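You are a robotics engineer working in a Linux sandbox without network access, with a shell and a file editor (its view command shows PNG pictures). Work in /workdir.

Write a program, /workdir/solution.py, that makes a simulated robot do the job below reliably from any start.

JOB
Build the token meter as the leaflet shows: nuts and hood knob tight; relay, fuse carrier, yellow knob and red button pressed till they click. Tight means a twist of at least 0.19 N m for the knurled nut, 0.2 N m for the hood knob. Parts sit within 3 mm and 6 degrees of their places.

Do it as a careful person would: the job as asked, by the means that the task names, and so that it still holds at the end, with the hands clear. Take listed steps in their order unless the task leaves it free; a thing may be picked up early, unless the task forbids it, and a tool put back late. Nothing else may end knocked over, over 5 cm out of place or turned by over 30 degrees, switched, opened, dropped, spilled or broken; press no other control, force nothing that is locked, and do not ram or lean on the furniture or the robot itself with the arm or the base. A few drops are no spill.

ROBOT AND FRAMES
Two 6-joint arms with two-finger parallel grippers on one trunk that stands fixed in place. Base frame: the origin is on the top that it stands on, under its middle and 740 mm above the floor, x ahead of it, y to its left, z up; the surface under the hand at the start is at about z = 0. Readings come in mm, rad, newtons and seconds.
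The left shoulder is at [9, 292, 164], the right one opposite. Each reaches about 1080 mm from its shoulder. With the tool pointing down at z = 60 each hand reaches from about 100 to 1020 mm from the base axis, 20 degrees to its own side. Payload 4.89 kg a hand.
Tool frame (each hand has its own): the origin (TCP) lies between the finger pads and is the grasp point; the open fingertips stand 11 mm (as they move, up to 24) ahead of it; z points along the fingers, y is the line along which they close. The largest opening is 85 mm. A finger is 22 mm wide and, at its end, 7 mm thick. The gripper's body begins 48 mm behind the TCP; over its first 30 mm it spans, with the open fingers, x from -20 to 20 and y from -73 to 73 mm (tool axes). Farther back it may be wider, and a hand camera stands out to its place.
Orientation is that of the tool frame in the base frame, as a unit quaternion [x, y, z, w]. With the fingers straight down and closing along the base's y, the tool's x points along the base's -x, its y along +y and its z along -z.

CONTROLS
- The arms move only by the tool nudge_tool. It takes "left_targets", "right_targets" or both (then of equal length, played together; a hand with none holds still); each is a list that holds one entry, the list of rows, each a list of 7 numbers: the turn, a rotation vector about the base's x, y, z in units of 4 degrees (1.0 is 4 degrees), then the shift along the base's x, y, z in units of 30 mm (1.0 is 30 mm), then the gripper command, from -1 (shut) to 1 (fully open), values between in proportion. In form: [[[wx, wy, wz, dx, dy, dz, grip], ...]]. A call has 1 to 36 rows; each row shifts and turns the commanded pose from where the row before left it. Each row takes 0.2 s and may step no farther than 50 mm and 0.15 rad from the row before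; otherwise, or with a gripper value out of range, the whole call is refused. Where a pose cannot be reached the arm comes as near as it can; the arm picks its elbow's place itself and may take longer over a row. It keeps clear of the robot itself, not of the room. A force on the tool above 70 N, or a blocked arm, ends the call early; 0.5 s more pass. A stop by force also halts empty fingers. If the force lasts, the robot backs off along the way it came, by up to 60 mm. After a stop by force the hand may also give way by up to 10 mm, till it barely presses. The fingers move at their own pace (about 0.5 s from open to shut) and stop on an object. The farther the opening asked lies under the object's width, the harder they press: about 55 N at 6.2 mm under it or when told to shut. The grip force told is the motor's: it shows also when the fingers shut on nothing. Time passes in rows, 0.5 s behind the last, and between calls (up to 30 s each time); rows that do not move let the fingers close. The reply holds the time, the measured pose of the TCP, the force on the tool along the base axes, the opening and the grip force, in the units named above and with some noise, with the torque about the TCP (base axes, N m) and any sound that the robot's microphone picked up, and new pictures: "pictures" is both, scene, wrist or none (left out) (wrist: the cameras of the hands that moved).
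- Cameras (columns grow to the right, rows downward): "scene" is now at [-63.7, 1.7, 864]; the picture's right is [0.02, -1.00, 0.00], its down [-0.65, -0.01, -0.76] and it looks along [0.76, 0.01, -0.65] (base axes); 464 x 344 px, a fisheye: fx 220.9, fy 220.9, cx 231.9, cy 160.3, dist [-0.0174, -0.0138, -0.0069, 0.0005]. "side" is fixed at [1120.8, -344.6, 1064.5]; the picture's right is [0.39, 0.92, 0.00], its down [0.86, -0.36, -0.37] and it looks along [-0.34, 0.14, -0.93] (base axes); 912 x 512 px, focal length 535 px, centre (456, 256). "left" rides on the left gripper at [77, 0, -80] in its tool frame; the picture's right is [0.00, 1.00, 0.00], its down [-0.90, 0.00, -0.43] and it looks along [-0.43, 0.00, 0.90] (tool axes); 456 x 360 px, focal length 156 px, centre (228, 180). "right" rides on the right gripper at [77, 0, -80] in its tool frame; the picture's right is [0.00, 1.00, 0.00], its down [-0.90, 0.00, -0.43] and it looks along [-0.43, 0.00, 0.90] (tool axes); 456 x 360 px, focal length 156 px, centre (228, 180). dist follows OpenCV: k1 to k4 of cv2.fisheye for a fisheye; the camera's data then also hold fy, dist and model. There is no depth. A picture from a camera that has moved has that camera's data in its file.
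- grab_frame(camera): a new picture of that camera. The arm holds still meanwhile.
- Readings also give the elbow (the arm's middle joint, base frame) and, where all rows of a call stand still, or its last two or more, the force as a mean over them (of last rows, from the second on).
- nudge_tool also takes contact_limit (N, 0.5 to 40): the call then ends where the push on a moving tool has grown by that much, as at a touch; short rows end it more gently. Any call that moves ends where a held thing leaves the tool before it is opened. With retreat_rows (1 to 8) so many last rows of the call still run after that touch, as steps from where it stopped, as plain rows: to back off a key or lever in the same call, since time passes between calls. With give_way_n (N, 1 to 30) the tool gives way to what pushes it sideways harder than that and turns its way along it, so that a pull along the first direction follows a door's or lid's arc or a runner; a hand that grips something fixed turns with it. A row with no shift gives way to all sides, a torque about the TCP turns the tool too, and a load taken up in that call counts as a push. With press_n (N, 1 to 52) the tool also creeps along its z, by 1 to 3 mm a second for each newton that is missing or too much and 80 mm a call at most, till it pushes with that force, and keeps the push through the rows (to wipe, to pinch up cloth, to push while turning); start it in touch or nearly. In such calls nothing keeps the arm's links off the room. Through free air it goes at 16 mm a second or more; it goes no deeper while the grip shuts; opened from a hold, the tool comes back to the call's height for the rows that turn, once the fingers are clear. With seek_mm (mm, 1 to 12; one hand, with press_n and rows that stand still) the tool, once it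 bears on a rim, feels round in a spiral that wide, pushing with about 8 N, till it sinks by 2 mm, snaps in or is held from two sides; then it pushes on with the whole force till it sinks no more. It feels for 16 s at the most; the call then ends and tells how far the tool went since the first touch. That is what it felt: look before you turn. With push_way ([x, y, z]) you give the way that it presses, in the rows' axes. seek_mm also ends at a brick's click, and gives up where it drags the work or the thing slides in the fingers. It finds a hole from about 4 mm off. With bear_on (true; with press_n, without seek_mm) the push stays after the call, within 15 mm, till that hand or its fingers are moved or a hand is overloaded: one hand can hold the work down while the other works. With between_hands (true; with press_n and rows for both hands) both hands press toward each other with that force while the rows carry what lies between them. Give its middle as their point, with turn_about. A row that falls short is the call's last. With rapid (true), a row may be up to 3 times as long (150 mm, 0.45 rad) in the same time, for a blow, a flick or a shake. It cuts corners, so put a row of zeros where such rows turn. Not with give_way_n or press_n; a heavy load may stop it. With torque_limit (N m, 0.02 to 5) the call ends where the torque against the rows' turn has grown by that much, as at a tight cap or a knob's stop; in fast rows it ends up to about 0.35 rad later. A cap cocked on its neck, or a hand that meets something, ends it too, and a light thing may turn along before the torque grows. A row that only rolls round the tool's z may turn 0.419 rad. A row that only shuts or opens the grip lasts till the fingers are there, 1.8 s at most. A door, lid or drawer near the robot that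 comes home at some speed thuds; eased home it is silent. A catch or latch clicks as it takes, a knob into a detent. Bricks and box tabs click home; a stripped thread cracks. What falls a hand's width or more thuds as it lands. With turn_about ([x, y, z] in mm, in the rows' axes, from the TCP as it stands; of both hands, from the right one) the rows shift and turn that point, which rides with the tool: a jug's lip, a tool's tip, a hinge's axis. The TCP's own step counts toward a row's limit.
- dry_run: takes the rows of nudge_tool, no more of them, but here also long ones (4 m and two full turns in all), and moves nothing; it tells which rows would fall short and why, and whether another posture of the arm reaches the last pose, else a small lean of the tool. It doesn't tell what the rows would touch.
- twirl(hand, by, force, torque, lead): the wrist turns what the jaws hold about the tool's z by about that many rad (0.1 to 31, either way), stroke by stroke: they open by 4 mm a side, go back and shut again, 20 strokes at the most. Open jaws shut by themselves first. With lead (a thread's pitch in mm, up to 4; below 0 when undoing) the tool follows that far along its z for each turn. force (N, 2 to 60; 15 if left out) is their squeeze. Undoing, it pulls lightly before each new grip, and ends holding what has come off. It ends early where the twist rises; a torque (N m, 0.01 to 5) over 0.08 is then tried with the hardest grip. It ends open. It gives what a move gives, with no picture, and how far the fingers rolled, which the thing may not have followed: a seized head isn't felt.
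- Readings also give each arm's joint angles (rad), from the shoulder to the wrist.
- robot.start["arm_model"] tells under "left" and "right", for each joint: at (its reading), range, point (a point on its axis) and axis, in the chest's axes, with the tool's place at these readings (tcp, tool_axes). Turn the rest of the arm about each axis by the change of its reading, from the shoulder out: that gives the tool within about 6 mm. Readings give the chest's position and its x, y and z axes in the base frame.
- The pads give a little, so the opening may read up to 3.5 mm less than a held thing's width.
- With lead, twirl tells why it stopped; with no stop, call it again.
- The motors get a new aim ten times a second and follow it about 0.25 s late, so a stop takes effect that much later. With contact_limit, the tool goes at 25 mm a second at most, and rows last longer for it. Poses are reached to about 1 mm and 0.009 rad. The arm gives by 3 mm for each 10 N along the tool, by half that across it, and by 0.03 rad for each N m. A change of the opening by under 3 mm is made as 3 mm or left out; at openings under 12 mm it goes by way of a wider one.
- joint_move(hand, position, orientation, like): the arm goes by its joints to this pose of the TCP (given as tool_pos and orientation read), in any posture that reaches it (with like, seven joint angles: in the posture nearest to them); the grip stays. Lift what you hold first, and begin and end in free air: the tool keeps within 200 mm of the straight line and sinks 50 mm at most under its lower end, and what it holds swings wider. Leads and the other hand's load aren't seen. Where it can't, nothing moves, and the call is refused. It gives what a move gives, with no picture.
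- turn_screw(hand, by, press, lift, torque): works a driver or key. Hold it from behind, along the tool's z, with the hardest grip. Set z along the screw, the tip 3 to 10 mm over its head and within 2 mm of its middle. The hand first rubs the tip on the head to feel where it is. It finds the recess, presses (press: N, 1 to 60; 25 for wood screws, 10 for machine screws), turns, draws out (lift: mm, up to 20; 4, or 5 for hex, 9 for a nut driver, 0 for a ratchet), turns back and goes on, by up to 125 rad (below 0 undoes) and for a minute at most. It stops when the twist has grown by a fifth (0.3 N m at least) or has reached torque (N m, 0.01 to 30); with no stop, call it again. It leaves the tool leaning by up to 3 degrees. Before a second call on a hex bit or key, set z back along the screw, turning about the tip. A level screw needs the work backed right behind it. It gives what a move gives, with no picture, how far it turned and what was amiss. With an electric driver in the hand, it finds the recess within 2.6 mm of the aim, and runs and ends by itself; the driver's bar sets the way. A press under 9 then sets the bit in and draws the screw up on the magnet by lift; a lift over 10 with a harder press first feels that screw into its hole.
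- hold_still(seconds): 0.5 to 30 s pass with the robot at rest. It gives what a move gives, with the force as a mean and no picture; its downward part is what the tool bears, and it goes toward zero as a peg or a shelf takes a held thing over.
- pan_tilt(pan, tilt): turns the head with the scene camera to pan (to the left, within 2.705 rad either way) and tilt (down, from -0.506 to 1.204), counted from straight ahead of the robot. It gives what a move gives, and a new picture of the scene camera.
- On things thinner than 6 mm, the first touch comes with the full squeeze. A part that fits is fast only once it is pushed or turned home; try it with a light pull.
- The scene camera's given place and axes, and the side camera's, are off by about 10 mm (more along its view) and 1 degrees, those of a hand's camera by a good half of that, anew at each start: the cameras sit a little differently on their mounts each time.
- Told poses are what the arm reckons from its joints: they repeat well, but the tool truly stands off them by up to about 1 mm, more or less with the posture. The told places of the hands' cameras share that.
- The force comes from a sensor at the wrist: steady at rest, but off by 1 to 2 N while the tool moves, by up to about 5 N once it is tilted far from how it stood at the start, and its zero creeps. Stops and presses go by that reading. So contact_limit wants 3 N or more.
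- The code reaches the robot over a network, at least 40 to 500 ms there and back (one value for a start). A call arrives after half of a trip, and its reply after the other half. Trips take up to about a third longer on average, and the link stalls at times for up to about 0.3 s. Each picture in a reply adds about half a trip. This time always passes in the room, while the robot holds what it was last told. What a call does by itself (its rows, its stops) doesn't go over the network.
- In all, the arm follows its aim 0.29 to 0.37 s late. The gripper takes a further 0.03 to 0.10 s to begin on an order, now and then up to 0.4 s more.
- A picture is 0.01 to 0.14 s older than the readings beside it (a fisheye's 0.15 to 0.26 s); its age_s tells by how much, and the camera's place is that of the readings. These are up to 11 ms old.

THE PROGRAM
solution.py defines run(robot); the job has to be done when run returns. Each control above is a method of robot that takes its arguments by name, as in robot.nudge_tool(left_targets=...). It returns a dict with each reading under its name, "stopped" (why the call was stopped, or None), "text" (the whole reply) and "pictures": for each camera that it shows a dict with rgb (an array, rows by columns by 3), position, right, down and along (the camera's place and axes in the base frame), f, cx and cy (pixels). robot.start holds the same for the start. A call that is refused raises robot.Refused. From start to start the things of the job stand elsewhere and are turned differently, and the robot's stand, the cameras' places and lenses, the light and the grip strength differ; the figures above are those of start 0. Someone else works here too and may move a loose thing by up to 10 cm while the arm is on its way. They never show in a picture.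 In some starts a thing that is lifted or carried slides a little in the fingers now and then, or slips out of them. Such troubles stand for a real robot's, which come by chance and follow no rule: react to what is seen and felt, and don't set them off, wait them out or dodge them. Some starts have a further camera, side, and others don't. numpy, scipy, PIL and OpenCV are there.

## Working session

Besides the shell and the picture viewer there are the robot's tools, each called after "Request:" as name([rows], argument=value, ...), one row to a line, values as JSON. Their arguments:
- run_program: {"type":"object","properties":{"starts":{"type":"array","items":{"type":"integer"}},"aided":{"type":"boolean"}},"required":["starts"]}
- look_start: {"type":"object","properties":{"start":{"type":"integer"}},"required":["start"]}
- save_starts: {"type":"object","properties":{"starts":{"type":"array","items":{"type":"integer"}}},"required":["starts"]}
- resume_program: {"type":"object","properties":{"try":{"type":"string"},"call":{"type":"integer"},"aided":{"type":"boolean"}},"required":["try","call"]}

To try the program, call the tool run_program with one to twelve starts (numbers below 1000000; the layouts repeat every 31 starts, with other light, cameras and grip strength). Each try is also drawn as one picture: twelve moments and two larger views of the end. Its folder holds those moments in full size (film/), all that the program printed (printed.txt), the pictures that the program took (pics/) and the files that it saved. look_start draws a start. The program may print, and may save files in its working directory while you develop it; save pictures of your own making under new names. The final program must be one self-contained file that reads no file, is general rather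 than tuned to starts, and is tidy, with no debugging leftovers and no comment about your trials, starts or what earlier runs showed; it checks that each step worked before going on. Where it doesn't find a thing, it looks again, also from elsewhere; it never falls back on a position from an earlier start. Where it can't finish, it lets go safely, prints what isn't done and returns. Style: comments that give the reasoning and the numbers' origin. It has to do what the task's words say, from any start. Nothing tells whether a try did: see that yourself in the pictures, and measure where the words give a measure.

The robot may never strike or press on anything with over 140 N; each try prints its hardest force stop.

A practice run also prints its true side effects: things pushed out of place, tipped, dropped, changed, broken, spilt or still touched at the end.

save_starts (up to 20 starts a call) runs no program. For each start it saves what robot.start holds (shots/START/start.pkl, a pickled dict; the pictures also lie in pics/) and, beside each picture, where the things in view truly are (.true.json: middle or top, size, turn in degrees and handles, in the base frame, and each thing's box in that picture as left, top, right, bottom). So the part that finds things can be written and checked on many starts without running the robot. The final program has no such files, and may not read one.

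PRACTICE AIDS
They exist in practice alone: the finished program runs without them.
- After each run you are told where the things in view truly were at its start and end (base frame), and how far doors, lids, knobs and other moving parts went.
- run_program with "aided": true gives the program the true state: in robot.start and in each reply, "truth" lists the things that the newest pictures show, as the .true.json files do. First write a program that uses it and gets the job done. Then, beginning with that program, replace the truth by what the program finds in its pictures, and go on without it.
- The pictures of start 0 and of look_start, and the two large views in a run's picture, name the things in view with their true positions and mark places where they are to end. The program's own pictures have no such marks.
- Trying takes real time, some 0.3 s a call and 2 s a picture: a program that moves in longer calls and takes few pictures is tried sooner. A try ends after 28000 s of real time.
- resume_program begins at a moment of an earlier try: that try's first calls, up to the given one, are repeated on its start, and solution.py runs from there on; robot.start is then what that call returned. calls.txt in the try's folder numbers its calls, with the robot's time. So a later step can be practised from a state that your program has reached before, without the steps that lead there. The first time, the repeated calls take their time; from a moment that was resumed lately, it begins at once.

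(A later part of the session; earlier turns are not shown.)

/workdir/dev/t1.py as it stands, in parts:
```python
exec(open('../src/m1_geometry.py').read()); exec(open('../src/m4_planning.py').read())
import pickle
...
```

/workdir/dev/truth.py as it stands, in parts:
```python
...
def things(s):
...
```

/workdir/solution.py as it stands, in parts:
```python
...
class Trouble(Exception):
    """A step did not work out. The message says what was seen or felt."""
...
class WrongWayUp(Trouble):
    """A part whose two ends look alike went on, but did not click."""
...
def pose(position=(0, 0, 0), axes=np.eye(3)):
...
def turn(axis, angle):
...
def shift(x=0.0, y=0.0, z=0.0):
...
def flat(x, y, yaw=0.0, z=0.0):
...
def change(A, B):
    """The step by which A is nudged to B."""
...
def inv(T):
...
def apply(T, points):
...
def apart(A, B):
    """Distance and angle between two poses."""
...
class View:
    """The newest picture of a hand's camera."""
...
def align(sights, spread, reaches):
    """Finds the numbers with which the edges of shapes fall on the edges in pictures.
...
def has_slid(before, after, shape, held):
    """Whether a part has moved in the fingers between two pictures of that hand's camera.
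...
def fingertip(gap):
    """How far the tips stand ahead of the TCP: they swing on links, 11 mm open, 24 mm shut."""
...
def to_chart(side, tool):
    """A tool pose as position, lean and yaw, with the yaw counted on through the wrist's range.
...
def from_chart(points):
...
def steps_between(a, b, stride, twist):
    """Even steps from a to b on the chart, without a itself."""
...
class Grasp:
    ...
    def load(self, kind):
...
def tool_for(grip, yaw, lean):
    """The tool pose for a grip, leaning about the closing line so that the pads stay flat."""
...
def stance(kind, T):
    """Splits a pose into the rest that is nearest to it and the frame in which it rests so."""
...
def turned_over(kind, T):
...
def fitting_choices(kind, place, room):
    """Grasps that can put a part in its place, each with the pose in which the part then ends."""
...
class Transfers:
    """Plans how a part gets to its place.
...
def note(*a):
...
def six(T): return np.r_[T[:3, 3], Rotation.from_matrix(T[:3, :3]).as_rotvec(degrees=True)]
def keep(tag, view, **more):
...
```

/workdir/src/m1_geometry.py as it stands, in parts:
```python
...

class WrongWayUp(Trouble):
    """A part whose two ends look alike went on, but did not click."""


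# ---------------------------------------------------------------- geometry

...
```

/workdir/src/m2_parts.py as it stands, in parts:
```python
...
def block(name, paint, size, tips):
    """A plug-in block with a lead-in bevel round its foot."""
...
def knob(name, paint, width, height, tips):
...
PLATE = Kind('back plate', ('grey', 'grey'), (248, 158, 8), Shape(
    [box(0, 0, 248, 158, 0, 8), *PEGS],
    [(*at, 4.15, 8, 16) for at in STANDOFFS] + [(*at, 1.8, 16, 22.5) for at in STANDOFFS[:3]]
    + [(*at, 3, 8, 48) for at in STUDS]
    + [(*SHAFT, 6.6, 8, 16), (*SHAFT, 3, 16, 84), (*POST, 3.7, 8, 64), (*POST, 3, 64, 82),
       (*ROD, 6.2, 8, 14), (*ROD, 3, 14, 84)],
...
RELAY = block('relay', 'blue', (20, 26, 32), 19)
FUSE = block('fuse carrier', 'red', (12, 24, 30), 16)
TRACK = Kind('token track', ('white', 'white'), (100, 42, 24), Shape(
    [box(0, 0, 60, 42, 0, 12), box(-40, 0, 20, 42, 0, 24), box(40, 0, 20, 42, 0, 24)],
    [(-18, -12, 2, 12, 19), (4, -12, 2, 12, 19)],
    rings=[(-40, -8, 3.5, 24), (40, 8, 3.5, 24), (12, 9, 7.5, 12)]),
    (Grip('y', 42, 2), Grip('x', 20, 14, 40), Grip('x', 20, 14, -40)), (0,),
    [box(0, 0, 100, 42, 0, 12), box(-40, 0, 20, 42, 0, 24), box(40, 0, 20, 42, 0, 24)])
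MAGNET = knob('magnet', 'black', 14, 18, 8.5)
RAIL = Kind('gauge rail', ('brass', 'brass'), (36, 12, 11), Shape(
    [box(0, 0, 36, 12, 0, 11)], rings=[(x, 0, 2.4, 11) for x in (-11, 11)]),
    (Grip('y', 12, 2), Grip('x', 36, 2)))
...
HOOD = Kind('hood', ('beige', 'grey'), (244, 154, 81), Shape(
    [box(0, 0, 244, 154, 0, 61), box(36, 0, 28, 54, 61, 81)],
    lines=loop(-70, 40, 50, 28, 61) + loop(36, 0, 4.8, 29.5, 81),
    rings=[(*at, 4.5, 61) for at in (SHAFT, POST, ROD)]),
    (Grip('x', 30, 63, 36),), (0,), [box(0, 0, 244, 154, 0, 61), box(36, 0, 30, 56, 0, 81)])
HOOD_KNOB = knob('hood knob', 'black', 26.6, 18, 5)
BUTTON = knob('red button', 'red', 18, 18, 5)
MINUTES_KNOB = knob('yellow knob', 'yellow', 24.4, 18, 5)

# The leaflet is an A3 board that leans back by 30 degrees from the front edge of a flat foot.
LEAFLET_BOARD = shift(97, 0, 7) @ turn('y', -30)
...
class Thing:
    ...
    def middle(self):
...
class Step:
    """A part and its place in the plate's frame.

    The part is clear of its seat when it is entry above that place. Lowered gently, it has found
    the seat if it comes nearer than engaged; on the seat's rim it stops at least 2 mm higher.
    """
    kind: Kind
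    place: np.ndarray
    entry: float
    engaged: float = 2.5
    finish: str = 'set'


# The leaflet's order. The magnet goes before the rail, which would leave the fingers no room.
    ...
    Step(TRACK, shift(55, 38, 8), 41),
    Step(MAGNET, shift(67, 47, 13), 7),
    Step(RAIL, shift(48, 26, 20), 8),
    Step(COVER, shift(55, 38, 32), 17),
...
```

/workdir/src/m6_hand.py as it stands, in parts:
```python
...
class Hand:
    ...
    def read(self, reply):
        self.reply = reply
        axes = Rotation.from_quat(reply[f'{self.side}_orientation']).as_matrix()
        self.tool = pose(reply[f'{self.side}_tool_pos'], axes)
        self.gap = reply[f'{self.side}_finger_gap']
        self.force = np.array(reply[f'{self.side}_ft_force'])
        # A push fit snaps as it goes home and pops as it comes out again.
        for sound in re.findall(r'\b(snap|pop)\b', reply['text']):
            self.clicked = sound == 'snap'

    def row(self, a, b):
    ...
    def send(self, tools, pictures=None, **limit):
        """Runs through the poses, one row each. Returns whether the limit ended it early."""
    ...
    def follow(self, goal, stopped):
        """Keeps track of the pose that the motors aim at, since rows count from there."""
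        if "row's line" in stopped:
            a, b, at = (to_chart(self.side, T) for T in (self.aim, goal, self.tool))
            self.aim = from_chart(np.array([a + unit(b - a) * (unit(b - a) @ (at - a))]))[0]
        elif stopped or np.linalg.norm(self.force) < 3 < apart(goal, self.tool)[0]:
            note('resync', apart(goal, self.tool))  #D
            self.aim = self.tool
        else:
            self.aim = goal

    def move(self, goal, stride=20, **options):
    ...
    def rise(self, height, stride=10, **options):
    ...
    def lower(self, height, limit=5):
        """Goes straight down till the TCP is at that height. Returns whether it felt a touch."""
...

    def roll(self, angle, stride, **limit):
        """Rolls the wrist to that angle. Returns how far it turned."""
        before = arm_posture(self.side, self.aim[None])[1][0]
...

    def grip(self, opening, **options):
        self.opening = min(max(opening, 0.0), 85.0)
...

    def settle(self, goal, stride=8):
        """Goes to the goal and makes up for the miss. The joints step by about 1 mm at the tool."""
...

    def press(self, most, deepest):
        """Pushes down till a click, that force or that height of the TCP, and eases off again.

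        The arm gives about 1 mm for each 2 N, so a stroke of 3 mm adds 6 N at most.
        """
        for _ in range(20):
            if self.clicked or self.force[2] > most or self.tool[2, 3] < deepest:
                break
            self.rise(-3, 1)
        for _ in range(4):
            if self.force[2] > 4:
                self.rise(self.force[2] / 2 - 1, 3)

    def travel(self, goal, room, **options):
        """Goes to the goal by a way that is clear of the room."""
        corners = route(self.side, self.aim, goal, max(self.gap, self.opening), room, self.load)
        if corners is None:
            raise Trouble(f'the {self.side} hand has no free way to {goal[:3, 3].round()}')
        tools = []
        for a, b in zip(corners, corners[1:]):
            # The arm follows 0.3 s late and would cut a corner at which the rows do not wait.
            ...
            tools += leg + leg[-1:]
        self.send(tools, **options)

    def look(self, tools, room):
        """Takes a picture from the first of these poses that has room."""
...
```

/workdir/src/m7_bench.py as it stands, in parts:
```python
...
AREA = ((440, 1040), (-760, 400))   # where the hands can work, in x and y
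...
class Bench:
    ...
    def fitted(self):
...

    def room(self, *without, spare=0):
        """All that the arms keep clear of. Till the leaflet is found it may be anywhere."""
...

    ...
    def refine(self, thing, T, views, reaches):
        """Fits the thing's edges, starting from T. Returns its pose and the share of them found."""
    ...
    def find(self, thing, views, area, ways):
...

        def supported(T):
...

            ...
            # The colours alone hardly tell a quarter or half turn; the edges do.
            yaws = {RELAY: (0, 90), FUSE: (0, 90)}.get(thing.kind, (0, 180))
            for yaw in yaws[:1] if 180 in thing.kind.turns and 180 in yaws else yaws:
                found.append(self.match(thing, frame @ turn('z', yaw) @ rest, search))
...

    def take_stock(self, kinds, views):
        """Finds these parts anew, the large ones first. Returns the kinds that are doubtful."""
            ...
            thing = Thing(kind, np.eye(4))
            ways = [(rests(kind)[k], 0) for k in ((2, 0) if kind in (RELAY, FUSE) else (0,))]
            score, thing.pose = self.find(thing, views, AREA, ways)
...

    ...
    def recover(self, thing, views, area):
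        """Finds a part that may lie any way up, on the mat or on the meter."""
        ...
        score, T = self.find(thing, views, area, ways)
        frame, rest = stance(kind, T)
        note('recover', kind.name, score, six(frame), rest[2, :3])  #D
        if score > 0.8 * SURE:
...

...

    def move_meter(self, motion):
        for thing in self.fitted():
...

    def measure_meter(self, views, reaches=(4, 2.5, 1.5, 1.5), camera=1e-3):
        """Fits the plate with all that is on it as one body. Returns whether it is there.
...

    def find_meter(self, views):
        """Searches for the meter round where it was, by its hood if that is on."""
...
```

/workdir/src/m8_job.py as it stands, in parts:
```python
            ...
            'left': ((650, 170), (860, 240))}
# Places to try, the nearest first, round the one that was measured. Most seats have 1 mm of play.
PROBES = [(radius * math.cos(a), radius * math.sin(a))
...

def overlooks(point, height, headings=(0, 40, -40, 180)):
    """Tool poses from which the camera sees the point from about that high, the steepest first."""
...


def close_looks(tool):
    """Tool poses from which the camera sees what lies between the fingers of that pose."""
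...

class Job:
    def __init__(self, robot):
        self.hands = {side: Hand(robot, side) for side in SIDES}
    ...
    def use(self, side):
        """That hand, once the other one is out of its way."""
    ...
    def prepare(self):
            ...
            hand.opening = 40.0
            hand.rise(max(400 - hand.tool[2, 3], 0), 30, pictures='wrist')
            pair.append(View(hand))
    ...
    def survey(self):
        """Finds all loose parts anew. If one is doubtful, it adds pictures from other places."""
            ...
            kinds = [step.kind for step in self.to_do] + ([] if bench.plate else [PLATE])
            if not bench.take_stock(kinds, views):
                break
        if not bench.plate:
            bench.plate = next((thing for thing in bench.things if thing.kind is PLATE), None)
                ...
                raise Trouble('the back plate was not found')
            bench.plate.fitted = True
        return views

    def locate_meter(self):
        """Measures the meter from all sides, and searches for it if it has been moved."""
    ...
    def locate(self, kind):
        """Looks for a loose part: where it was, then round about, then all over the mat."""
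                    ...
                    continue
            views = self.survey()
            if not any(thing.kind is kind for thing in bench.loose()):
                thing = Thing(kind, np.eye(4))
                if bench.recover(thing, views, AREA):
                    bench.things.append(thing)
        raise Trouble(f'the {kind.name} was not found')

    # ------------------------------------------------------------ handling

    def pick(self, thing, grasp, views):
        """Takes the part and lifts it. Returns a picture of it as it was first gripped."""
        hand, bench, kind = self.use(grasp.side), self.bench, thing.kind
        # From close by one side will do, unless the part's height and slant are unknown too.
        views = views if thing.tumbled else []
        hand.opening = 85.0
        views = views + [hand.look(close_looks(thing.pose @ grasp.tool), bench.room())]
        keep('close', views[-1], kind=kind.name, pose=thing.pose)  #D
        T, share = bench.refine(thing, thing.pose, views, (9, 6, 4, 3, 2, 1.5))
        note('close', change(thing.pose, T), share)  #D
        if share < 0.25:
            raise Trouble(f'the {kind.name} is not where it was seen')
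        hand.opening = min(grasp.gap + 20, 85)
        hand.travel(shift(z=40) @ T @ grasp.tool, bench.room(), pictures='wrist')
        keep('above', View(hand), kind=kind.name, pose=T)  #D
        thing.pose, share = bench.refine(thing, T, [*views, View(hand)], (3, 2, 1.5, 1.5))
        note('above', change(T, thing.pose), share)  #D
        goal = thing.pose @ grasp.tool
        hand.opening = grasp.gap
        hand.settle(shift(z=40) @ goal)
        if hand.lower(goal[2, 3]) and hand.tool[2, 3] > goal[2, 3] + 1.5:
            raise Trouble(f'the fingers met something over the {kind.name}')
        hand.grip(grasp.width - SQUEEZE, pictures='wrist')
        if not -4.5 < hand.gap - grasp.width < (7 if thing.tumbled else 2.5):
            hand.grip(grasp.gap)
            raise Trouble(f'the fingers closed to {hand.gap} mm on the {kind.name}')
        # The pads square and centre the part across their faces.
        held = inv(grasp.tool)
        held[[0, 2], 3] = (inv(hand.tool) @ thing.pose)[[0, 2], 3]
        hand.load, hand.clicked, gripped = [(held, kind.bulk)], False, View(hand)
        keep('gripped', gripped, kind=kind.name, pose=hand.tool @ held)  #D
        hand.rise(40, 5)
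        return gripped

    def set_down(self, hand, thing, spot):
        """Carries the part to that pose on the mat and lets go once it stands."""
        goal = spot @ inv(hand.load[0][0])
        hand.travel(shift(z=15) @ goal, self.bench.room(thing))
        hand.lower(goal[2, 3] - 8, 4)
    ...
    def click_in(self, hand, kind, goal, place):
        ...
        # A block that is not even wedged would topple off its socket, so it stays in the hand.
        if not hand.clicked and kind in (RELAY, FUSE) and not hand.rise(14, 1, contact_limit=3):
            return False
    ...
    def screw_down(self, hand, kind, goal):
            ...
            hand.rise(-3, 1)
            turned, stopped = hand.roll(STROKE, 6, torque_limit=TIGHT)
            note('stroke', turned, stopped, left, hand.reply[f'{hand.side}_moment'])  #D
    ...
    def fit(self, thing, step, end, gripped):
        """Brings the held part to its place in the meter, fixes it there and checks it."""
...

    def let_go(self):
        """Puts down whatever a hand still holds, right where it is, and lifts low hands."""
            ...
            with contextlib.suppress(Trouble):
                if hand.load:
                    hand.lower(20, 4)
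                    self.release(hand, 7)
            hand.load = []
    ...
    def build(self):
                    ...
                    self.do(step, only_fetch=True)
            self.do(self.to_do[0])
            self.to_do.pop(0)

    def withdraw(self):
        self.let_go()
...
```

```bash
cd /workdir/runs && sed -n '/STEP 3/,$p' 019_start102/log.txt |  sed 's/nudge //; s/contact_limit/cl/; s/pictures/pic/; s/torque_limit/tl/' > /tmp/l.txt; grep -B5 "TROUBLE.*\(slipped\|room\)" /tmp/l.txt | cut -c1-170 | head -60; grep "plan\|recover\|lowered\|pressed" /tmp/l.txt | cut -c1-170; sed -n '/^\[105\] /,/^\[110\] TR/p;/^\[141\] /,/^\[144\] TR/p' 019_start100/log.txt | cut -c1-170
```

```text
[199]     r 2 {'pic': 'wrist'} t 669.6 [850.2, -458.5, 40.2] F [0.6, 0.5, 0.6] gap 12.0 32.4  
[200]     r 8  t 672.5 [849.8, -458.5, 80.0] F [0.3, -0.2, 0.4] gap 12.0 32.7  
[201]     r 36  t 680.9 [850.2, -155.6, 95.2] F [-0.2, -0.3, 1.2] gap 12.0 32.5  
[202]     r 4 {'pic': 'wrist'} t 682.4 [827.8, -157.7, 67.8] F [0.4, 0.5, 0.2] gap 4.0 0.0 the held thing left the tool 
[202] resync (np.float64(1.6320659391511632), 0.42768520868709947)
[202] TROUBLE the part slipped out of the right hand
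--
[211]     r 20 {'cl': 5} t 718.8 [916.0, -224.3, 25.4] F [0.4, -0.6, 1.0] gap 34.0 0.0  
[212]     r 2 {'pic': 'wrist'} t 720.4 [916.0, -224.3, 25.7] F [1.0, 0.0, 0.5] gap 24.0 37.0  
[213]     r 8  t 723.3 [916.1, -224.6, 66.3] F [0.7, 0.2, 0.4] gap 24.0 36.6  
[214]     r 12  t 726.5 [940.1, -310.3, 39.4] F [0.0, -0.5, 0.1] gap 14.8 0.0 the held thing left the tool 
[214] resync (np.float64(1.5110482594066008), 0.34205996662904953)
[214] TROUBLE the part slipped out of the right hand
--
[345]     r 1  t 1049.7 [830.0, -154.8, 89.7] F [0.5, 0.8, 0.8] gap 34.0 0.0  
[346]     r 20 {'cl': 5} t 1054.7 [830.3, -154.8, 49.1] F [0.1, 0.6, 1.5] gap 34.0 0.1  
[347]     r 2 {'pic': 'wrist'} t 1056.4 [830.3, -154.8, 49.3] F [0.0, 0.4, 1.0] gap 24.8 37.3  
[348]     r 9  t 1058.4 [830.1, -154.7, 71.5] F [-0.1, -0.1, 0.4] gap 15.2 0.0 the held thing left the tool 
[348] resync (np.float64(18.23688969674923), 0.3236238532574851)
[348] TROUBLE the part slipped out of the right hand
--
[351]     r 16 {'pic': 'wrist'} t 1070.4 [828.4, -144.5, 120.4] F [0.4, 0.2, 0.4] gap 85.2 0.1  
[352]     r 31 {'pic': 'wrist'} t 1077.9 [828.6, -168.3, 120.4] F [0.8, 0.2, 0.5] gap 85.2 0.0  
[352] find fuse carrier [np.float64(1.55), np.float64(1.54), np.float64(1.24), np.float64(1.23)] [ 828.59 -156.58    9.72   -5.47   -3.54   90.08]
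[352] recover fuse carrier 1.55 [ 828.59 -156.58    9.72   -5.47   -3.54   90.08] [0. 0. 1.]
[352] plan fuse carrier right -5 12 False [ 828.59 -156.58    9.72   -5.47   -3.54   90.08] [ 910. -220.    0.    0.    0.    0.]
[352] TROUBLE the right hand has no room for a look
[164] plan fuse carrier right 0 24.0 False [ 801.55 -559.06    5.99  -72.14   67.4    72.14] [ 910.   -205.      6.     69.28   69.28  -69.28]
[177] plan fuse carrier right 38 24.0 False [ 912.92 -204.05    6.     69.47   69.16  -69.47] [ 850. -460.    0.    0.    0.   90.]
[192] plan fuse carrier right 0 12 True [ 850.75 -458.91   -0.      0.     -0.     91.67] [ 827.65 -157.72    8.16    0.      0.    -89.98]
[206] recover fuse carrier 1.99 [ 917.02 -224.94    0.33   -7.73    1.85  179.53] [1. 0. 0.]
[207] plan fuse carrier right -5 24.0 False [ 931.43 -224.31    6.      0.4   -90.      0.4 ] [ 952.99 -302.5     6.     23.51  -87.75   23.51]
[218] recover fuse carrier 2.09 [ 934.55 -319.12   -0.24   -8.31   -1.76 -160.74] [-1.  0.  0.]
[218] plan fuse carrier right 52 24.0 False [ 949.23 -314.02    4.17  110.28   18.25 -122.3 ] [ 910. -280.    0.    0.    0.   60.]
[230] plan fuse carrier right 0 12 True [ 909.27 -277.72   -0.01    0.     -0.     61.96] [ 827.65 -157.72    8.16    0.     -0.     90.02]
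[243] lowered 0 [ 0.06 -0.3   7.88]
[257] pressed [ 0.76 -0.3  -5.62] False
[276] tip pressed [ 0.11  0.5  -0.63] False
[281] recover fuse carrier 1.51 [ 825.66 -159.06    7.86    1.57    5.75   91.26] [0. 0. 1.]
[281] plan fuse carrier right 10 24 False [ 825.66 -159.06    7.86    1.57    5.75   91.26] [ 910. -220.    0.    0.    0.  120.]
[294] plan fuse carrier right 0 12 True [ 909.91 -217.2    -0.01   -0.     -0.    116.58] [ 827.79 -157.7     8.19    0.     -0.     90.  ]
[305] lowered 0 [-0.31  0.13 -0.38]
[315] pressed [ 0.69  0.23 -4.18] False
[334] tip pressed [ 0.24  0.03 -0.79] False
[339] recover fuse carrier 1.57 [ 826.16 -158.43    8.45    2.87    5.33   91.6 ] [0. 0. 1.]
[339] plan fuse carrier right -15 24 False [ 826.16 -158.43    8.45    2.87    5.33   91.6 ] [ 910. -220.    0.    0.    0.  120.]
[352] recover fuse carrier 1.55 [ 828.59 -156.58    9.72   -5.47   -3.54   90.08] [0. 0. 1.]
[352] plan fuse carrier right -5 12 False [ 828.59 -156.58    9.72   -5.47   -3.54   90.08] [ 910. -220.    0.    0.    0.    0.]
[355] recover fuse carrier 1.52 [ 828.45 -156.27    9.51   -4.93   -4.19   90.14] [0. 0. 1.]
[355] plan fuse carrier right -5 24 False [ 828.45 -156.27    9.51   -4.93   -4.19   90.14] [ 910. -220.    0.    0.    0.  120.]
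[367] plan fuse carrier right 0 12 False [ 911.99 -221.44   -0.     -0.     -0.    116.15] [ 910. -220.    0.    0.    0.    0.]
[381] plan fuse carrier right 0 12 False [ 910.16 -218.93   -0.01   -0.     -0.      0.3 ] [ 910. -220.    0.    0.    0.    0.]
[392] plan fuse carrier right 0 12 False [ 909.87 -219.29   -0.01   -0.     -0.      0.06] [ 910. -220.    0.    0.    0.    0.]
[403] plan fuse carrier right 0 12 False [ 909.69 -219.25   -0.01   -0.     -0.     -0.06] [ 910. -220.    0.    0.    0.    0.]
[415] plan fuse carrier right 0 12 False [ 908.02 -218.27   -0.01    0.     -0.     -0.47] [ 910. -220.    0.    0.    0.    0.]
[429] plan fuse carrier right 0 12 False [ 907.47 -219.57   -0.01   -0.     -0.      0.66] [ 910. -220.    0.    0.    0.    0.]
[443] plan fuse carrier right 0 12 False [ 910.49 -218.48   -0.01   -0.     -0.     -0.22] [ 910. -220.    0.    0.    0.    0.]
[456] plan fuse carrier right 0 12 False [ 910.14 -218.78   -0.01   -0.     -0.     -0.24] [ 910. -220.    0.    0.    0.    0.]
[467] plan fuse carrier right 0 12 False [ 910.25 -218.93   -0.01   -0.     -0.     -1.56] [ 910. -220.    0.    0.    0.    0.]
[478] plan fuse carrier right 0 12 False [ 910.16 -218.15   -0.01   -0.     -0.     -0.34] [ 910. -220.    0.    0.    0.    0.]
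[491] plan fuse carrier right 0 12 False [ 908.73 -217.73   -0.01   -0.     -0.      1.12] [ 910. -220.    0.    0.    0.    0.]
[504] plan fuse carrier right 0 12 False [ 907.76 -218.18   -0.01   -0.     -0.      0.43] [ 910. -220.    0.    0.    0.    0.]
[516] plan fuse carrier right 0 12 False [ 909.91 -219.67   -0.01   -0.     -0.     -0.04] [ 910. -220.    0.    0.    0.    0.]
[105]     nudge r 1  t 360.6 [818.2, -371.8, 82.2] F [-0.2, 0.9, 0.1] gap 30.4 0.2  
[106]     nudge r 1  t 361.6 [819.3, -372.2, 83.3] F [-0.4, 0.5, 0.5] gap 30.4 0.2  
[107]     nudge r 1  t 362.5 [818.7, -371.5, 83.3] F [-0.5, 0.1, 0.3] gap 30.4 0.1  
[108]     nudge r 21 {'contact_limit': 5} t 367.5 [818.7, -371.2, 43.5] F [-0.2, 0.0, 0.8] gap 30.4 0.1  
[109]     nudge r 2 {'pictures': 'wrist'} t 369.4 [818.7, -371.2, 43.7] F [-0.6, 0.0, 1.1] gap 20.1 48.4  
[110]     nudge r 8  t 371.9 [818.9, -371.3, 83.6] F [-0.5, 0.0, -0.4] gap 12.4 0.1 the held thing left the tool 
[110] resync (np.float64(1.6244462748731632), 0.3708343059746613)
[110] TROUBLE the part slipped out of the right hand
[141]     nudge r 21 {'contact_limit': 5} t 456.3 [762.6, -358.5, 27.2] F [-0.7, -0.6, 0.5] gap 34.3 0.0  
[142]     nudge r 2 {'pictures': 'wrist'} t 458.3 [762.6, -358.5, 27.2] F [0.3, -0.3, 0.6] gap 24.0 48.0  
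[143]     nudge r 8  t 460.7 [762.5, -358.7, 67.4] F [-0.5, 0.0, -0.3] gap 24.0 47.4  
[144]     nudge r 28  t 462.2 [766.6, -360.3, 62.7] F [-0.2, -0.3, 0.7] gap 15.6 0.1 the held thing left the tool 
[144] resync (np.float64(32.71172426200568), 130.70992236986777)
[144] TROUBLE the part slipped out of the right hand
```

```bash
cd /workdir
grep -h -A3 "hood" runs/016_start0/log.txt | grep -m12 "F \[" | cut -c1-150; ls runs/016_start0; grep -n "STEP 11" -A40 runs/016_start2/log.txt | cut -c1-140 | grep "gap 3[01]" | head
```

```text
[273]     nudge r 25  t 1063.0 [558.5, -601.2, 340.9] F [1.2, 0.3, 0.5] gap 85.2 0.0  
[274]     nudge l 17 {'pictures': 'wrist'} t 1067.3 [865.5, 115.1, 180.6] F [-0.7, 0.3, 0.0] gap 85.2 0.1  
[275]     nudge l 28 {'pictures': 'wrist'} t 1073.8 [863.3, 31.9, 147.7] F [0.1, 0.6, 0.1] gap 85.2 0.0  
[276]     nudge l 3 {'pictures': 'wrist'} t 1075.5 [864.3, 90.6, 126.8] F [0.3, 0.4, -0.2] gap 60.4 0.1  
[277]     nudge l 1  t 1077.4 [864.4, 89.2, 126.7] F [0.3, 0.5, 0.3] gap 40.4 0.2  
[278]     nudge l 1  t 1078.4 [864.3, 89.2, 126.6] F [0.2, 0.7, -0.4] gap 40.4 0.1  
[279]     nudge l 1  t 1079.5 [864.1, 88.3, 126.7] F [0.1, 0.5, -0.1] gap 40.4 0.1  
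[284]     nudge l 13  t 1098.2 [777.4, -112.3, 119.9] F [0.0, 0.3, -2.5] gap 30.0 53.9  
[285]     nudge l 1  t 1099.2 [777.7, -113.1, 120.3] F [-0.1, 0.8, -3.1] gap 30.0 54.4  
[292]     nudge l 11 {'pictures': 'wrist'} t 1115.1 [872.5, 210.2, 180.6] F [-0.2, -0.1, -0.1] gap 85.2 0.1  
[293]     nudge l 27 {'pictures': 'wrist'} t 1121.5 [795.1, 153.5, 79.1] F [-0.3, 0.4, 0.4] gap 85.2 0.0  
[294]     nudge l 11 {'pictures': 'wrist'} t 1124.6 [826.9, 211.3, 68.9] F [-0.1, -0.1, 0.6] gap 57.2 0.1  
calls.txt
film
film.png
log.txt
pics
printed.txt
solution.py
state.pkl
text.txt
views.pkl
574-[335]     nudge l 2  t 1277.5 [652.8, 144.1, 87.0] F [0.6, 1.9, 1.4] gap 30.0 60.9  
576-[336]     nudge l 8  t 1280.1 [652.1, 144.2, 126.9] F [0.8, 1.6, -2.4] gap 30.0 60.8  
577-[337]     nudge l 36  t 1288.5 [755.1, -150.3, 224.0] F [-1.5, -1.4, -3.2] gap 30.0 61.2  
578-[338]     nudge l 3 {'pictures': 'wrist'} t 1290.1 [779.3, -164.1, 182.2] F [-1.3, -1.5, -2.2] gap 30.0 60.6  
581-[339]     nudge l 13  t 1293.9 [778.2, -163.6, 119.1] F [-1.0, -0.4, -1.7] gap 30.0 60.7  
582-[340]     nudge l 1  t 1295.1 [776.6, -165.3, 119.4] F [-0.4, -1.2, -2.3] gap 30.0 60.3  
583-[341]     nudge l 1  t 1296.3 [777.6, -165.5, 120.2] F [-0.3, -1.5, -2.9] gap 30.0 60.6  
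585-[342]     nudge l 15 {'contact_limit': 5} t 1300.1 [777.8, -164.5, 95.1] F [-1.1, -1.2, -2.3] gap 30.0 60.1 the force on the tool change
```

```bash
cd /workdir && cp -r src src_ctx5 && python3 - <<'E'
def sub(p,a,b):
    s=open(p).read(); assert s.count(a)==1,(p,a,s.count(a)); open(p,'w').write(s.replace(a,b))
P='src/m2_parts.py'
sub(P,'''    """A part and its place in the plate's frame.
''','''    """A part and its place in the frame of its base.
''')
sub(P,"""    finish: str = 'set'
""","""    finish: str = 'set'
    base: Kind = PLATE
""")
sub(P,"Step(MAGNET, shift(67, 47, 13), 7),","Step(MAGNET, shift(12, 9, 5), 7, base=TRACK),")
sub(P,"Step(RAIL, shift(48, 26, 20), 8),","Step(RAIL, shift(-7, -12, 12), 8, base=TRACK),")
sub(P,"FUSE = block('fuse carrier', 'red', (12, 24, 30), 16)\n","FUSE = block('fuse carrier', 'red', (12, 24, 30), 16)\nBLOCKS = (RELAY, FUSE)\n")

P='src/m6_hand.py'
sub(P,"""        self.force = np.array(reply[f'{self.side}_ft_force'])
""","""        self.force = np.array(reply[f'{self.side}_ft_force'])
        self.twist = reply[f'{self.side}_moment'][2]
""")
sub(P,"elif stopped or np.linalg.norm(self.force) < 3 < apart(goal, self.tool)[0]:","elif stopped or np.linalg.norm(self.force) < 3 and apart(goal, self.tool)[0] > 8:")
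s=open(P).read()
a=s.index("    def roll(self"); b=s.index("    def grip(self")
s=s[:a]+'''    def swing(self, goal, opening, stride, **limit):
        """Sets the fingers, then rolls the wrist to the goal by so many degrees a row."""
        a, b = to_chart(self.side, self.aim), to_chart(self.side, goal)
        self.opening = opening
        return self.send([self.aim, *from_chart(steps_between(a, b, 3, stride))], **limit)

'''+s[b:]
a=s.index("    def press(self"); b=s.index("    def travel(self")
s=s[:a]+'''    def press(self, most, deepest):
        """Pushes down till a click, that force or that height of the TCP.

        The arm gives about 1 mm for each 2 N, so a stroke of 3 mm adds 6 N at most. Returns the
        greatest force that was borne before the last stroke.
        """
        borne = 0.0
        for _ in range(20):
            if self.clicked or self.force[2] > most or self.tool[2, 3] < deepest:
                break
            borne = max(borne, self.force[2])
            self.rise(-3, 1)
        return borne

    def ease_off(self):
        for _ in range(4):
            if self.force[2] > 4:
                self.rise(self.force[2] / 2 - 1, 3)

'''+s[b:]
s=s.replace("        self.send(tools, **options)\n\n    def look","        self.send(tools + tools[-1:], **options)\n\n    def look")
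open(P,'w').write(s)

P='src/m7_bench.py'
sub(P,"yaws = {RELAY: (0, 90), FUSE: (0, 90)}.get(thing.kind, (0, 180))\n            for yaw in yaws[:1] if 180 in thing.kind.turns and 180 in yaws else yaws:","yaws = (0, 90) if thing.kind in BLOCKS else (0,) if 180 in thing.kind.turns else (0, 180)\n            for yaw in yaws:")
sub(P,"((2, 0) if kind in (RELAY, FUSE) else (0,))","((2, 0) if kind in BLOCKS else (0,))")
sub(P,"""        frame, rest = stance(kind, T)
        note('recover'""","""        # The two ends of a block look alike, so it is taken to point as it did.
        if kind in BLOCKS and T[:3, 2] @ thing.pose[:3, 2] < 0:
            T = turned_over(kind, T)
        frame, rest = stance(kind, T)
        note('recover'""")
sub(P,"""    def room(self, *without""","""    def base_of(self, step):
        return next(thing for thing in self.fitted() if thing.kind is step.base)

    def room(self, *without""")
sub(P,"""    def find_meter(self, views):""","""    def measure_part(self, thing, view):
        \"\"\"Fits one part of the meter by itself. Returns whether it is in its place.\"\"\"
        T, screens = thing.pose, self.screens(view, thing, thing.pose)
        x, share = align(lambda x: [(view, thing.kind.shape, T @ flat(*x), screens)],
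                         (2, 2, 2), (4, 3, 2, 1.5, 1.5))
        note('part', thing.kind.name, x, share)  #D
        there = share > 0.25 and math.hypot(*x[:2]) < 3.5
        if there:
            thing.pose = T @ flat(*x)
        return there

    def find_meter(self, views):""")

P='src/m8_job.py'
s=open(P).read()
a=s.index("# Places to try"); b=s.index("def overlooks")
s=s[:a]+'''OFFSETS = np.mgrid[-3:3.1:0.25, -3:3.1:0.25].reshape(2, -1).T   # where a seat may truly be
SQUEEZE = 12.0   # an opening this far under a part's width gives the full grip
TIGHT = 0.28     # N m; the job asks for 0.19 and 0.2, and the sensor is good to about 0.03
# The rolls between which the fingers work a nut. Beyond them they would strike the cover's handle.
STROKE = (-66, 34)


'''+s[b:]
a=s.index("    # ------------------------------------------------------------ handling"); b=s.index("    def let_go(self):")
s=s[:a]+'''    # ------------------------------------------------------------ handling

    def take(self, thing, grasp, views):
        """Closes the fingers on the part. Returns a picture of it as it is gripped."""
        hand, bench, kind = self.use(grasp.side), self.bench, thing.kind
        # From close by one side will do, unless the part's height and slant are unknown too.
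        views = views if thing.tumbled else []
        hand.opening = 85.0
        looks = [*close_looks(thing.pose @ grasp.tool), *overlooks(thing.middle(), 180)]
        views = views + [hand.look(looks, bench.room())]
        keep('close', views[-1], kind=kind.name, pose=thing.pose)  #D
        T, share = bench.refine(thing, thing.pose, views, (9, 6, 4, 3, 2, 1.5))
        note('close', change(thing.pose, T), share)  #D
        if share < 0.25:
            raise Trouble(f'the {kind.name} is not where it was seen')
        hand.opening = min(grasp.gap + 20, 85)
        hand.travel(shift(z=40) @ T @ grasp.tool, bench.room(), pictures='wrist')
        keep('above', View(hand), kind=kind.name, pose=T)  #D
        thing.pose, share = bench.refine(thing, T, [*views, View(hand)], (3, 2, 1.5, 1.5))
        note('above', change(T, thing.pose), share)  #D
        goal = thing.pose @ grasp.tool
        hand.opening = grasp.gap
        hand.settle(shift(z=40) @ goal)
        if hand.lower(goal[2, 3]) and hand.tool[2, 3] > goal[2, 3] + 1.5:
            raise Trouble(f'the fingers met something over the {kind.name}')
        hand.grip(grasp.width - SQUEEZE, pictures='wrist')
        if not -4.5 < hand.gap - grasp.width < (7 if thing.tumbled else 2.5):
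            closed = hand.gap
            hand.grip(grasp.gap)
            raise Trouble(f'the fingers closed to {closed} mm on the {kind.name}')
        # The pads square and centre the part across their faces.
        held = inv(grasp.tool)
        held[[0, 2], 3] = (inv(hand.tool) @ thing.pose)[[0, 2], 3]
        hand.load, hand.clicked = [(held, kind.bulk)], False
        keep('gripped', View(hand), kind=kind.name, pose=hand.tool @ held)  #D
        return View(hand)

    def lift(self, hand, thing):
        """The heaviest part weighs under 4 N. More means that it is caught on something."""
        if hand.rise(40, 5, contact_limit=8):
            thing.pose, thing.tumbled = hand.tool @ hand.load[0][0], True
            self.release(hand)
            raise Trouble(f'the {thing.kind.name} is stuck')

    def set_down(self, hand, thing, spot):
        """Carries the part to that pose on the mat and lets go once it stands."""
        goal = spot @ inv(hand.load[0][0])
        hand.travel(shift(z=15) @ goal, self.bench.room(thing))
        hand.lower(goal[2, 3] - 8, 4)
        note('set down', hand.tool[2, 3] - goal[2, 3])  #D
        if hand.tool[2, 3] > goal[2, 3] + 9:
            hand.rise(30)
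            raise Trouble(f'something lies where the {thing.kind.name} was to be set down')
        self.release(hand)
        thing.pose, thing.tumbled = spot, False

    def release(self, hand, play=7):
        """Opens by that much and takes the fingers straight up, out of the way."""
        hand.load = []
        hand.grip(hand.gap + play)
        hand.rise(max(40, 95 - hand.tool[2, 3]), 5)

    def seat(self, hand, step, goal):
        """Lowers the part into its seat. Where it bears on the rim, it tries again a little aside.

        The measured place is good to about 1 mm, and the tightest seats have 0.5 mm of play. Each
        miss rules out the places round it, and the likeliest place left is tried next.
        """
        chance = np.exp(-(OFFSETS ** 2).sum(1) / 3)
        near = np.linalg.norm(OFFSETS[:, None] - OFFSETS, axis=-1) < 0.7
        for k in range(26):
            offset = OFFSETS[(near @ chance).argmax()]
            hand.settle(shift(*offset, step.entry + 3) @ goal, 5)
            hand.lower(goal[2, 3] - 4)
            note('lowered', k, (hand.tool - goal)[:3, 3])  #D
            if hand.tool[2, 3] < goal[2, 3] + step.engaged:
                return
            for tried, left in (((hand.tool - goal)[:2, 3], 0.1), (offset, 0.6)):
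                chance[np.linalg.norm(OFFSETS - tried, axis=1) < 0.7] *= left
            hand.rise(goal[2, 3] + step.entry + 3 - hand.tool[2, 3], 3)
        raise Trouble(f'the {step.kind.name} does not go into its seat')

    def click_in(self, hand, thing, goal):
        """Presses the part till it clicks, and lets go."""
        kind, home = thing.kind, goal[2, 3]
        # The right way up, a block is a tight fit. Upside down it drops in, and never clicks.
        loose = hand.press(45, home + 1.5) < 13 and kind in BLOCKS
        hand.press(18 if loose else 45, home - 3)
        hand.ease_off()
        note('pressed', (hand.tool - goal)[:3, 3], loose, hand.clicked)  #D
        if hand.clicked or not loose:
            self.release(hand)
        if not hand.clicked and not loose:
            # It slid in the pads. The shut fingertips can push harder.
            top = pose(apply(thing.pose, (0, 0, kind.size[2] + fingertip(0))), goal[:3, :3])
            hand.grip(0)
            hand.settle(shift(z=18) @ top)
            hand.lower(top[2, 3] - 3)
            hand.press(55, top[2, 3] - 3)
            hand.ease_off()
            note('tip pressed', (hand.tool - top)[:3, 3], hand.clicked)  #D
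            hand.rise(30)
        if not hand.clicked:
            thing.pose = turned_over(kind, thing.pose)
            raise WrongWayUp(f'the {kind.name} does not click this way up')

    def screw_down(self, hand, thing, goal):
        """Turns the part down its thread of 1 mm pitch, stroke by stroke, till it is tight."""
        kind = thing.kind
        width, left = kind.grips[0].width, hand.tool[2, 3] - goal[2, 3]
        hand.load = []
        hand.grip(width + 4)
        # From here on the fingers turn about the thread's axis, wherever they held the part.
        hand.settle(shift(z=left) @ thing.pose @ tool_for(kind.grips[0], 0, 0))
        centre = shift(z=-left) @ hand.aim
        for stroke in range(34):
            # The fingers stay high enough for their links to pass over the return rod.
            first, last = (shift(z=max(left, 2.5)) @ centre @ turn('z', a) for a in STROKE)
            hand.swing(first, width + 4, 20)
            idle = hand.twist
            # A light push starts the thread. Slow strokes near its end keep the stop gentle.
            snug = hand.swing(shift(z=-2 * (stroke < 4)) @ last, width - SQUEEZE,
                              14 if left > 0.7 else 6, torque_limit=0.12)
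            left -= apart(first, hand.tool)[1] / 360
            note('stroke', apart(first, hand.tool)[1], snug, left, hand.twist - idle)  #D
            if hand.gap < width - 4.5:
                raise Trouble(f'the {kind.name} is no longer between the fingers')
            # The rest goes in small steps, and the twist is read at rest after each.
            while snug and apart(hand.aim, last)[1] > 4:
                hand.move(hand.aim @ turn('z', 3))
                note('twist', apart(first, hand.tool)[1], hand.twist - idle)  #D
                snug = hand.twist - idle > 0.05
                if hand.twist - idle > TIGHT:
                    self.release(hand, 4)
                    if left > 2.5:
                        raise Trouble(f'the {kind.name} jams before the end of its thread')
                    return
        self.release(hand, 4)
        raise Trouble(f'the {kind.name} does not get tight')

    def insert(self, thing, step, end, gripped):
        """Brings the held part over its place and into its seat. Returns its pose when home."""
        hand, bench, kind = gripped.hand, self.bench, thing.kind
        base, held = bench.base_of(step), hand.load[0][0]
        place = inv(base.pose) @ end
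        view = hand.look((shift(z=step.entry + z) @ end @ inv(held) for z in range(12, 120, 8)),
                         bench.room(thing))
        keep('held', view, kind=kind.name, pose=view.tool @ held)  #D
        thing.pose = view.tool @ held
        if has_slid(gripped, view, kind.shape, held):
            raise Trouble(f'the {kind.name} has slid in the fingers')
        # The hood hides the whole plate, but its pegs guide it from 3 mm off.
        if kind is not HOOD and not bench.measure_meter([view]):
            raise Trouble('the meter is not where it was')
        if base is not bench.plate:
            bench.measure_part(base, view)
        self.seat(hand, step, base.pose @ place @ inv(held))
        return base.pose @ place

    def finish(self, hand, thing, step, end):
        """Makes the seated part fast, lets go, and looks whether it sits in its place."""
        bench, goal = self.bench, end @ inv(hand.load[0][0])
        # Should anything go wrong from here on, the part has to be looked for on the meter.
        thing.pose, thing.tumbled = end, True
        if step.finish == 'screw':
            self.screw_down(hand, thing, goal)
        elif step.finish == 'click':
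            self.click_in(hand, thing, goal)
        else:
            self.release(hand)
        # A click or a tight thread is proof enough.
        thing.fitted = step.finish != 'set'
        hand.opening = 85.0
        view = hand.look([*close_looks(goal), *overlooks(thing.middle(), 180)], bench.room())
        keep('fitted', view, kind=thing.kind.name, pose=thing.pose, plate=bench.plate.pose)  #D
        if not bench.measure_part(thing, view) and not thing.fitted:
            raise Trouble(f'the {thing.kind.name} does not sit in its place')
        thing.fitted = True

    # ------------------------------------------------------------ step by step

    def plan(self, thing, fits, skip):
        """The next transfer. Only if there is none may the elbow pass the leaflet more closely."""
        for spare in (0, -5):
            transfers = Transfers(thing, fits, self.bench.room(thing, spare=spare))
            options = list(itertools.islice(transfers.options(), skip + 1))
            if options:
                return options[-1]
        raise Trouble(f'no hand can bring the {thing.kind.name} to its place')

    def transfer(self, thing, step, grasp, end, home, views):
        """Takes the part home, or to a spot on the mat. If it will not go home, it is put back."""
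        hand = self.hands[grasp.side]
        gripped = self.take(thing, grasp, views)
        origin = thing.pose
        self.lift(hand, thing)
        if not home:
            return self.set_down(hand, thing, end)
        try:
            self.finish(hand, thing, step, self.insert(thing, step, end, gripped))
        except Trouble as trouble:
            if hand.load and not isinstance(trouble, Slipped):
                note('putting back', trouble)  #D
                self.lift(hand, thing)
                self.set_down(hand, thing, origin)
                if isinstance(trouble, WrongWayUp):
                    thing.pose = turned_over(thing.kind, origin)
            raise

    def advance(self, step, skip, only_fetch):
        """Moves the part once: to a better spot on the mat, or home. Returns whether it is done."""
        bench = self.bench
        thing, views = self.locate(step.kind)
        place = bench.base_of(step).pose @ step.place
        fits = list(fitting_choices(step.kind, place, bench.room(*bench.things)))
        if not fits:
            raise Trouble(f'no hand reaches the place of the {step.kind.name}')
        try:
            if is_seated(thing, step, place):
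                note('SEATED', change(place, thing.pose))  #D
                grasp, end = fits[0]
                thing.pose, thing.fitted = shift(z=(thing.pose - end)[2, 3]) @ end, step.finish == 'set'
                if not thing.fitted:
                    self.finish(self.take(thing, grasp, views).hand, thing, step, end)
                return True
            grasp, end, home = self.plan(thing, fits, skip)
            note('plan', thing.kind.name, grasp.side, grasp.lean, grasp.width, home, six(thing.pose), six(end))  #D
            if not (home and only_fetch):
                self.transfer(thing, step, grasp, end, home, views)
            return home
        except Trouble:
            for hand in self.hands.values():
                if hand.load:
                    thing.pose, thing.tumbled = hand.tool @ hand.load[0][0], True
            if thing.fitted:
                return True
            raise

    def do(self, step, only_fetch=False):
        """Repeats till the part is home. After two failures in a row it tries another grasp."""
        in_a_row = 0
        for _ in range(24):
            try:
                if in_a_row:
                    self.locate_meter()
                if self.advance(step, in_a_row // 2, only_fetch):
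                    return
                in_a_row = 0
            except Trouble as trouble:
                print(f'{step.kind.name}: {trouble}')
                note('TROUBLE', trouble)  #D
                self.let_go()
                in_a_row += 1
                if in_a_row == 8:
                    break
        raise Trouble(f'the {step.kind.name} could not be fitted')

'''+s[b:]
s=s.replace("""                if hand.load:
                    hand.lower(20, 4)
                    self.release(hand, 7)""","""                if hand.load and hand.gap > hand.opening + 2:
                    hand.lower(20, 4)
                    self.release(hand)""")
s=s.replace('''class Job:
''','''def is_seated(thing, step, place):
    """Whether a loose part stands in its seat already, as when it was let go there."""
    offsets = (change(place @ turn('z', yaw), thing.pose) for yaw in thing.kind.turns)
    return any(math.hypot(*off[:2]) < 2.5 and off[2] < step.engaged
               and np.linalg.norm(off[3:]) < (5 if thing.kind.size[0] > 30 else 14)
               for off in offsets)


class Job:
''')
s=s.replace("""            self.do(self.to_do[0])
            self.to_do.pop(0)
""","""            self.do(self.to_do[0])
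            if self.to_do.pop(0).kind is HOOD:
                self.bench.close_meter()
""")
open(P,'w').write(s)
sub('src/m7_bench.py',"""    def move_meter(self, motion):""","""    def close_meter(self):
        \"\"\"What is under the hood can be forgotten.\"\"\"
        self.things = [t for t in self.things if t.kind in (PLATE, HOOD) or not t.fitted]

    def move_meter(self, motion):""")
E
python3 build.py dev && python3 -m pyflakes solution.py 2>/dev/null | head
```

```text
1859 lines
```

```bash
cd /workdir && python3 - <<'E'
def sub(p,a,b):
    s=open(p).read(); assert s.count(a)==1,(p,a,s.count(a)); open(p,'w').write(s.replace(a,b))
sub('src/m1_geometry.py','''

class WrongWayUp(Trouble):
    """A part whose two ends look alike went on, but did not click."""
''','')
sub('src/m2_parts.py',"MINUTES_KNOB = knob('yellow knob', 'yellow', 24.4, 18, 5)\n","MINUTES_KNOB = knob('yellow knob', 'yellow', 24.4, 18, 5)\nKNOBS = (HOOD_KNOB, BUTTON, MINUTES_KNOB)\n")
sub('src/m7_bench.py',"""        # The two ends of a block look alike, so it is taken to point as it did.
        if kind in BLOCKS and""","""        # Where the two ends look alike, the part is taken to point as it did.
        if kind in (*BLOCKS, *KNOBS, MAGNET, RAIL) and""")
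P='src/m6_hand.py'
sub(P,"""        a, b = to_chart(self.side, self.aim), to_chart(self.side, goal)
        self.opening = opening
        return self.send([self.aim, *from_chart(steps_between(a, b, 3, stride))], **limit)
""","""        angle, self.opening = change(self.aim, goal)[5], opening
        angles = np.linspace(-angle, 0, math.ceil(abs(angle) / stride) + 1)
        return self.send([self.aim, *(goal @ turn('z', a) for a in angles)], **limit)
""")
P='src/m8_job.py'
sub(P,"""            thing.pose = turned_over(kind, thing.pose)
            raise WrongWayUp(f'the {kind.name} does not click this way up')
""","""            if kind in BLOCKS:
                take_as_upside_down(hand, thing)
            raise Trouble(f'the {kind.name} does not click')
""")
sub(P,"""        raise Trouble(f'the {step.kind.name} does not go into its seat')
""","""        if step.kind in KNOBS:
            take_as_upside_down(hand, thing)
        raise Trouble(f'the {step.kind.name} does not go into its seat')
""")
sub(P,"def seat(self, hand, step, goal):","def seat(self, hand, thing, step, goal):")
sub(P,"self.seat(hand, step, base.pose","self.seat(hand, thing, step, base.pose")
sub(P,"""        origin = thing.pose
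        self.lift""","""        self.lift""")
sub(P,"""                self.set_down(hand, thing, origin)
                if isinstance(trouble, WrongWayUp):
                    thing.pose = turned_over(thing.kind, origin)
""","""                self.set_down(hand, thing, gripped.tool @ hand.load[0][0])
""")
sub(P,'''class Job:
''','''def take_as_upside_down(hand, thing):
    """Corrects the belief about a part whose two ends look alike, held or not."""
    thing.pose = turned_over(thing.kind, thing.pose)
    hand.load = [(turned_over(thing.kind, held), boxes) for held, boxes in hand.load]


class Job:
''')
sub(P,"""        hand.settle(shift(z=left) @ thing.pose @ tool_for(kind.grips[0], 0, 0))
""","""        on_axis = (thing.pose @ tool_for(kind.grips[0], 0, 0))[:3, 3]
        hand.settle(shift(z=left) @ pose(on_axis, goal[:3, :3]))
""")
sub(P,"""            if not bench.take_stock(kinds, views):
                break
""","""            doubtful = bench.take_stock(kinds, views)
            if not doubtful:
                break
""")
sub(P,"""            bench.plate.fitted = True
        return views
""","""            bench.plate.fitted = True
        return views, doubtful
""")
sub(P,"""            views = self.survey()
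            if not any(thing.kind is kind for thing in bench.loose()):
                thing = Thing(kind, np.eye(4))
                if bench.recover(thing, views, AREA):
                    bench.things.append(thing)
""","""            views, doubtful = self.survey()
            if kind in doubtful:
                # It does not stand on the mat as it should, so it may have fallen any way up.
                bench.things = [t for t in bench.things if t.kind is not kind or t.fitted]
                thing = Thing(kind, np.eye(4))
                if bench.recover(thing, views, AREA):
                    bench.things.append(thing)
""")
E
python3 build.py dev
```

```text
1866 lines
```

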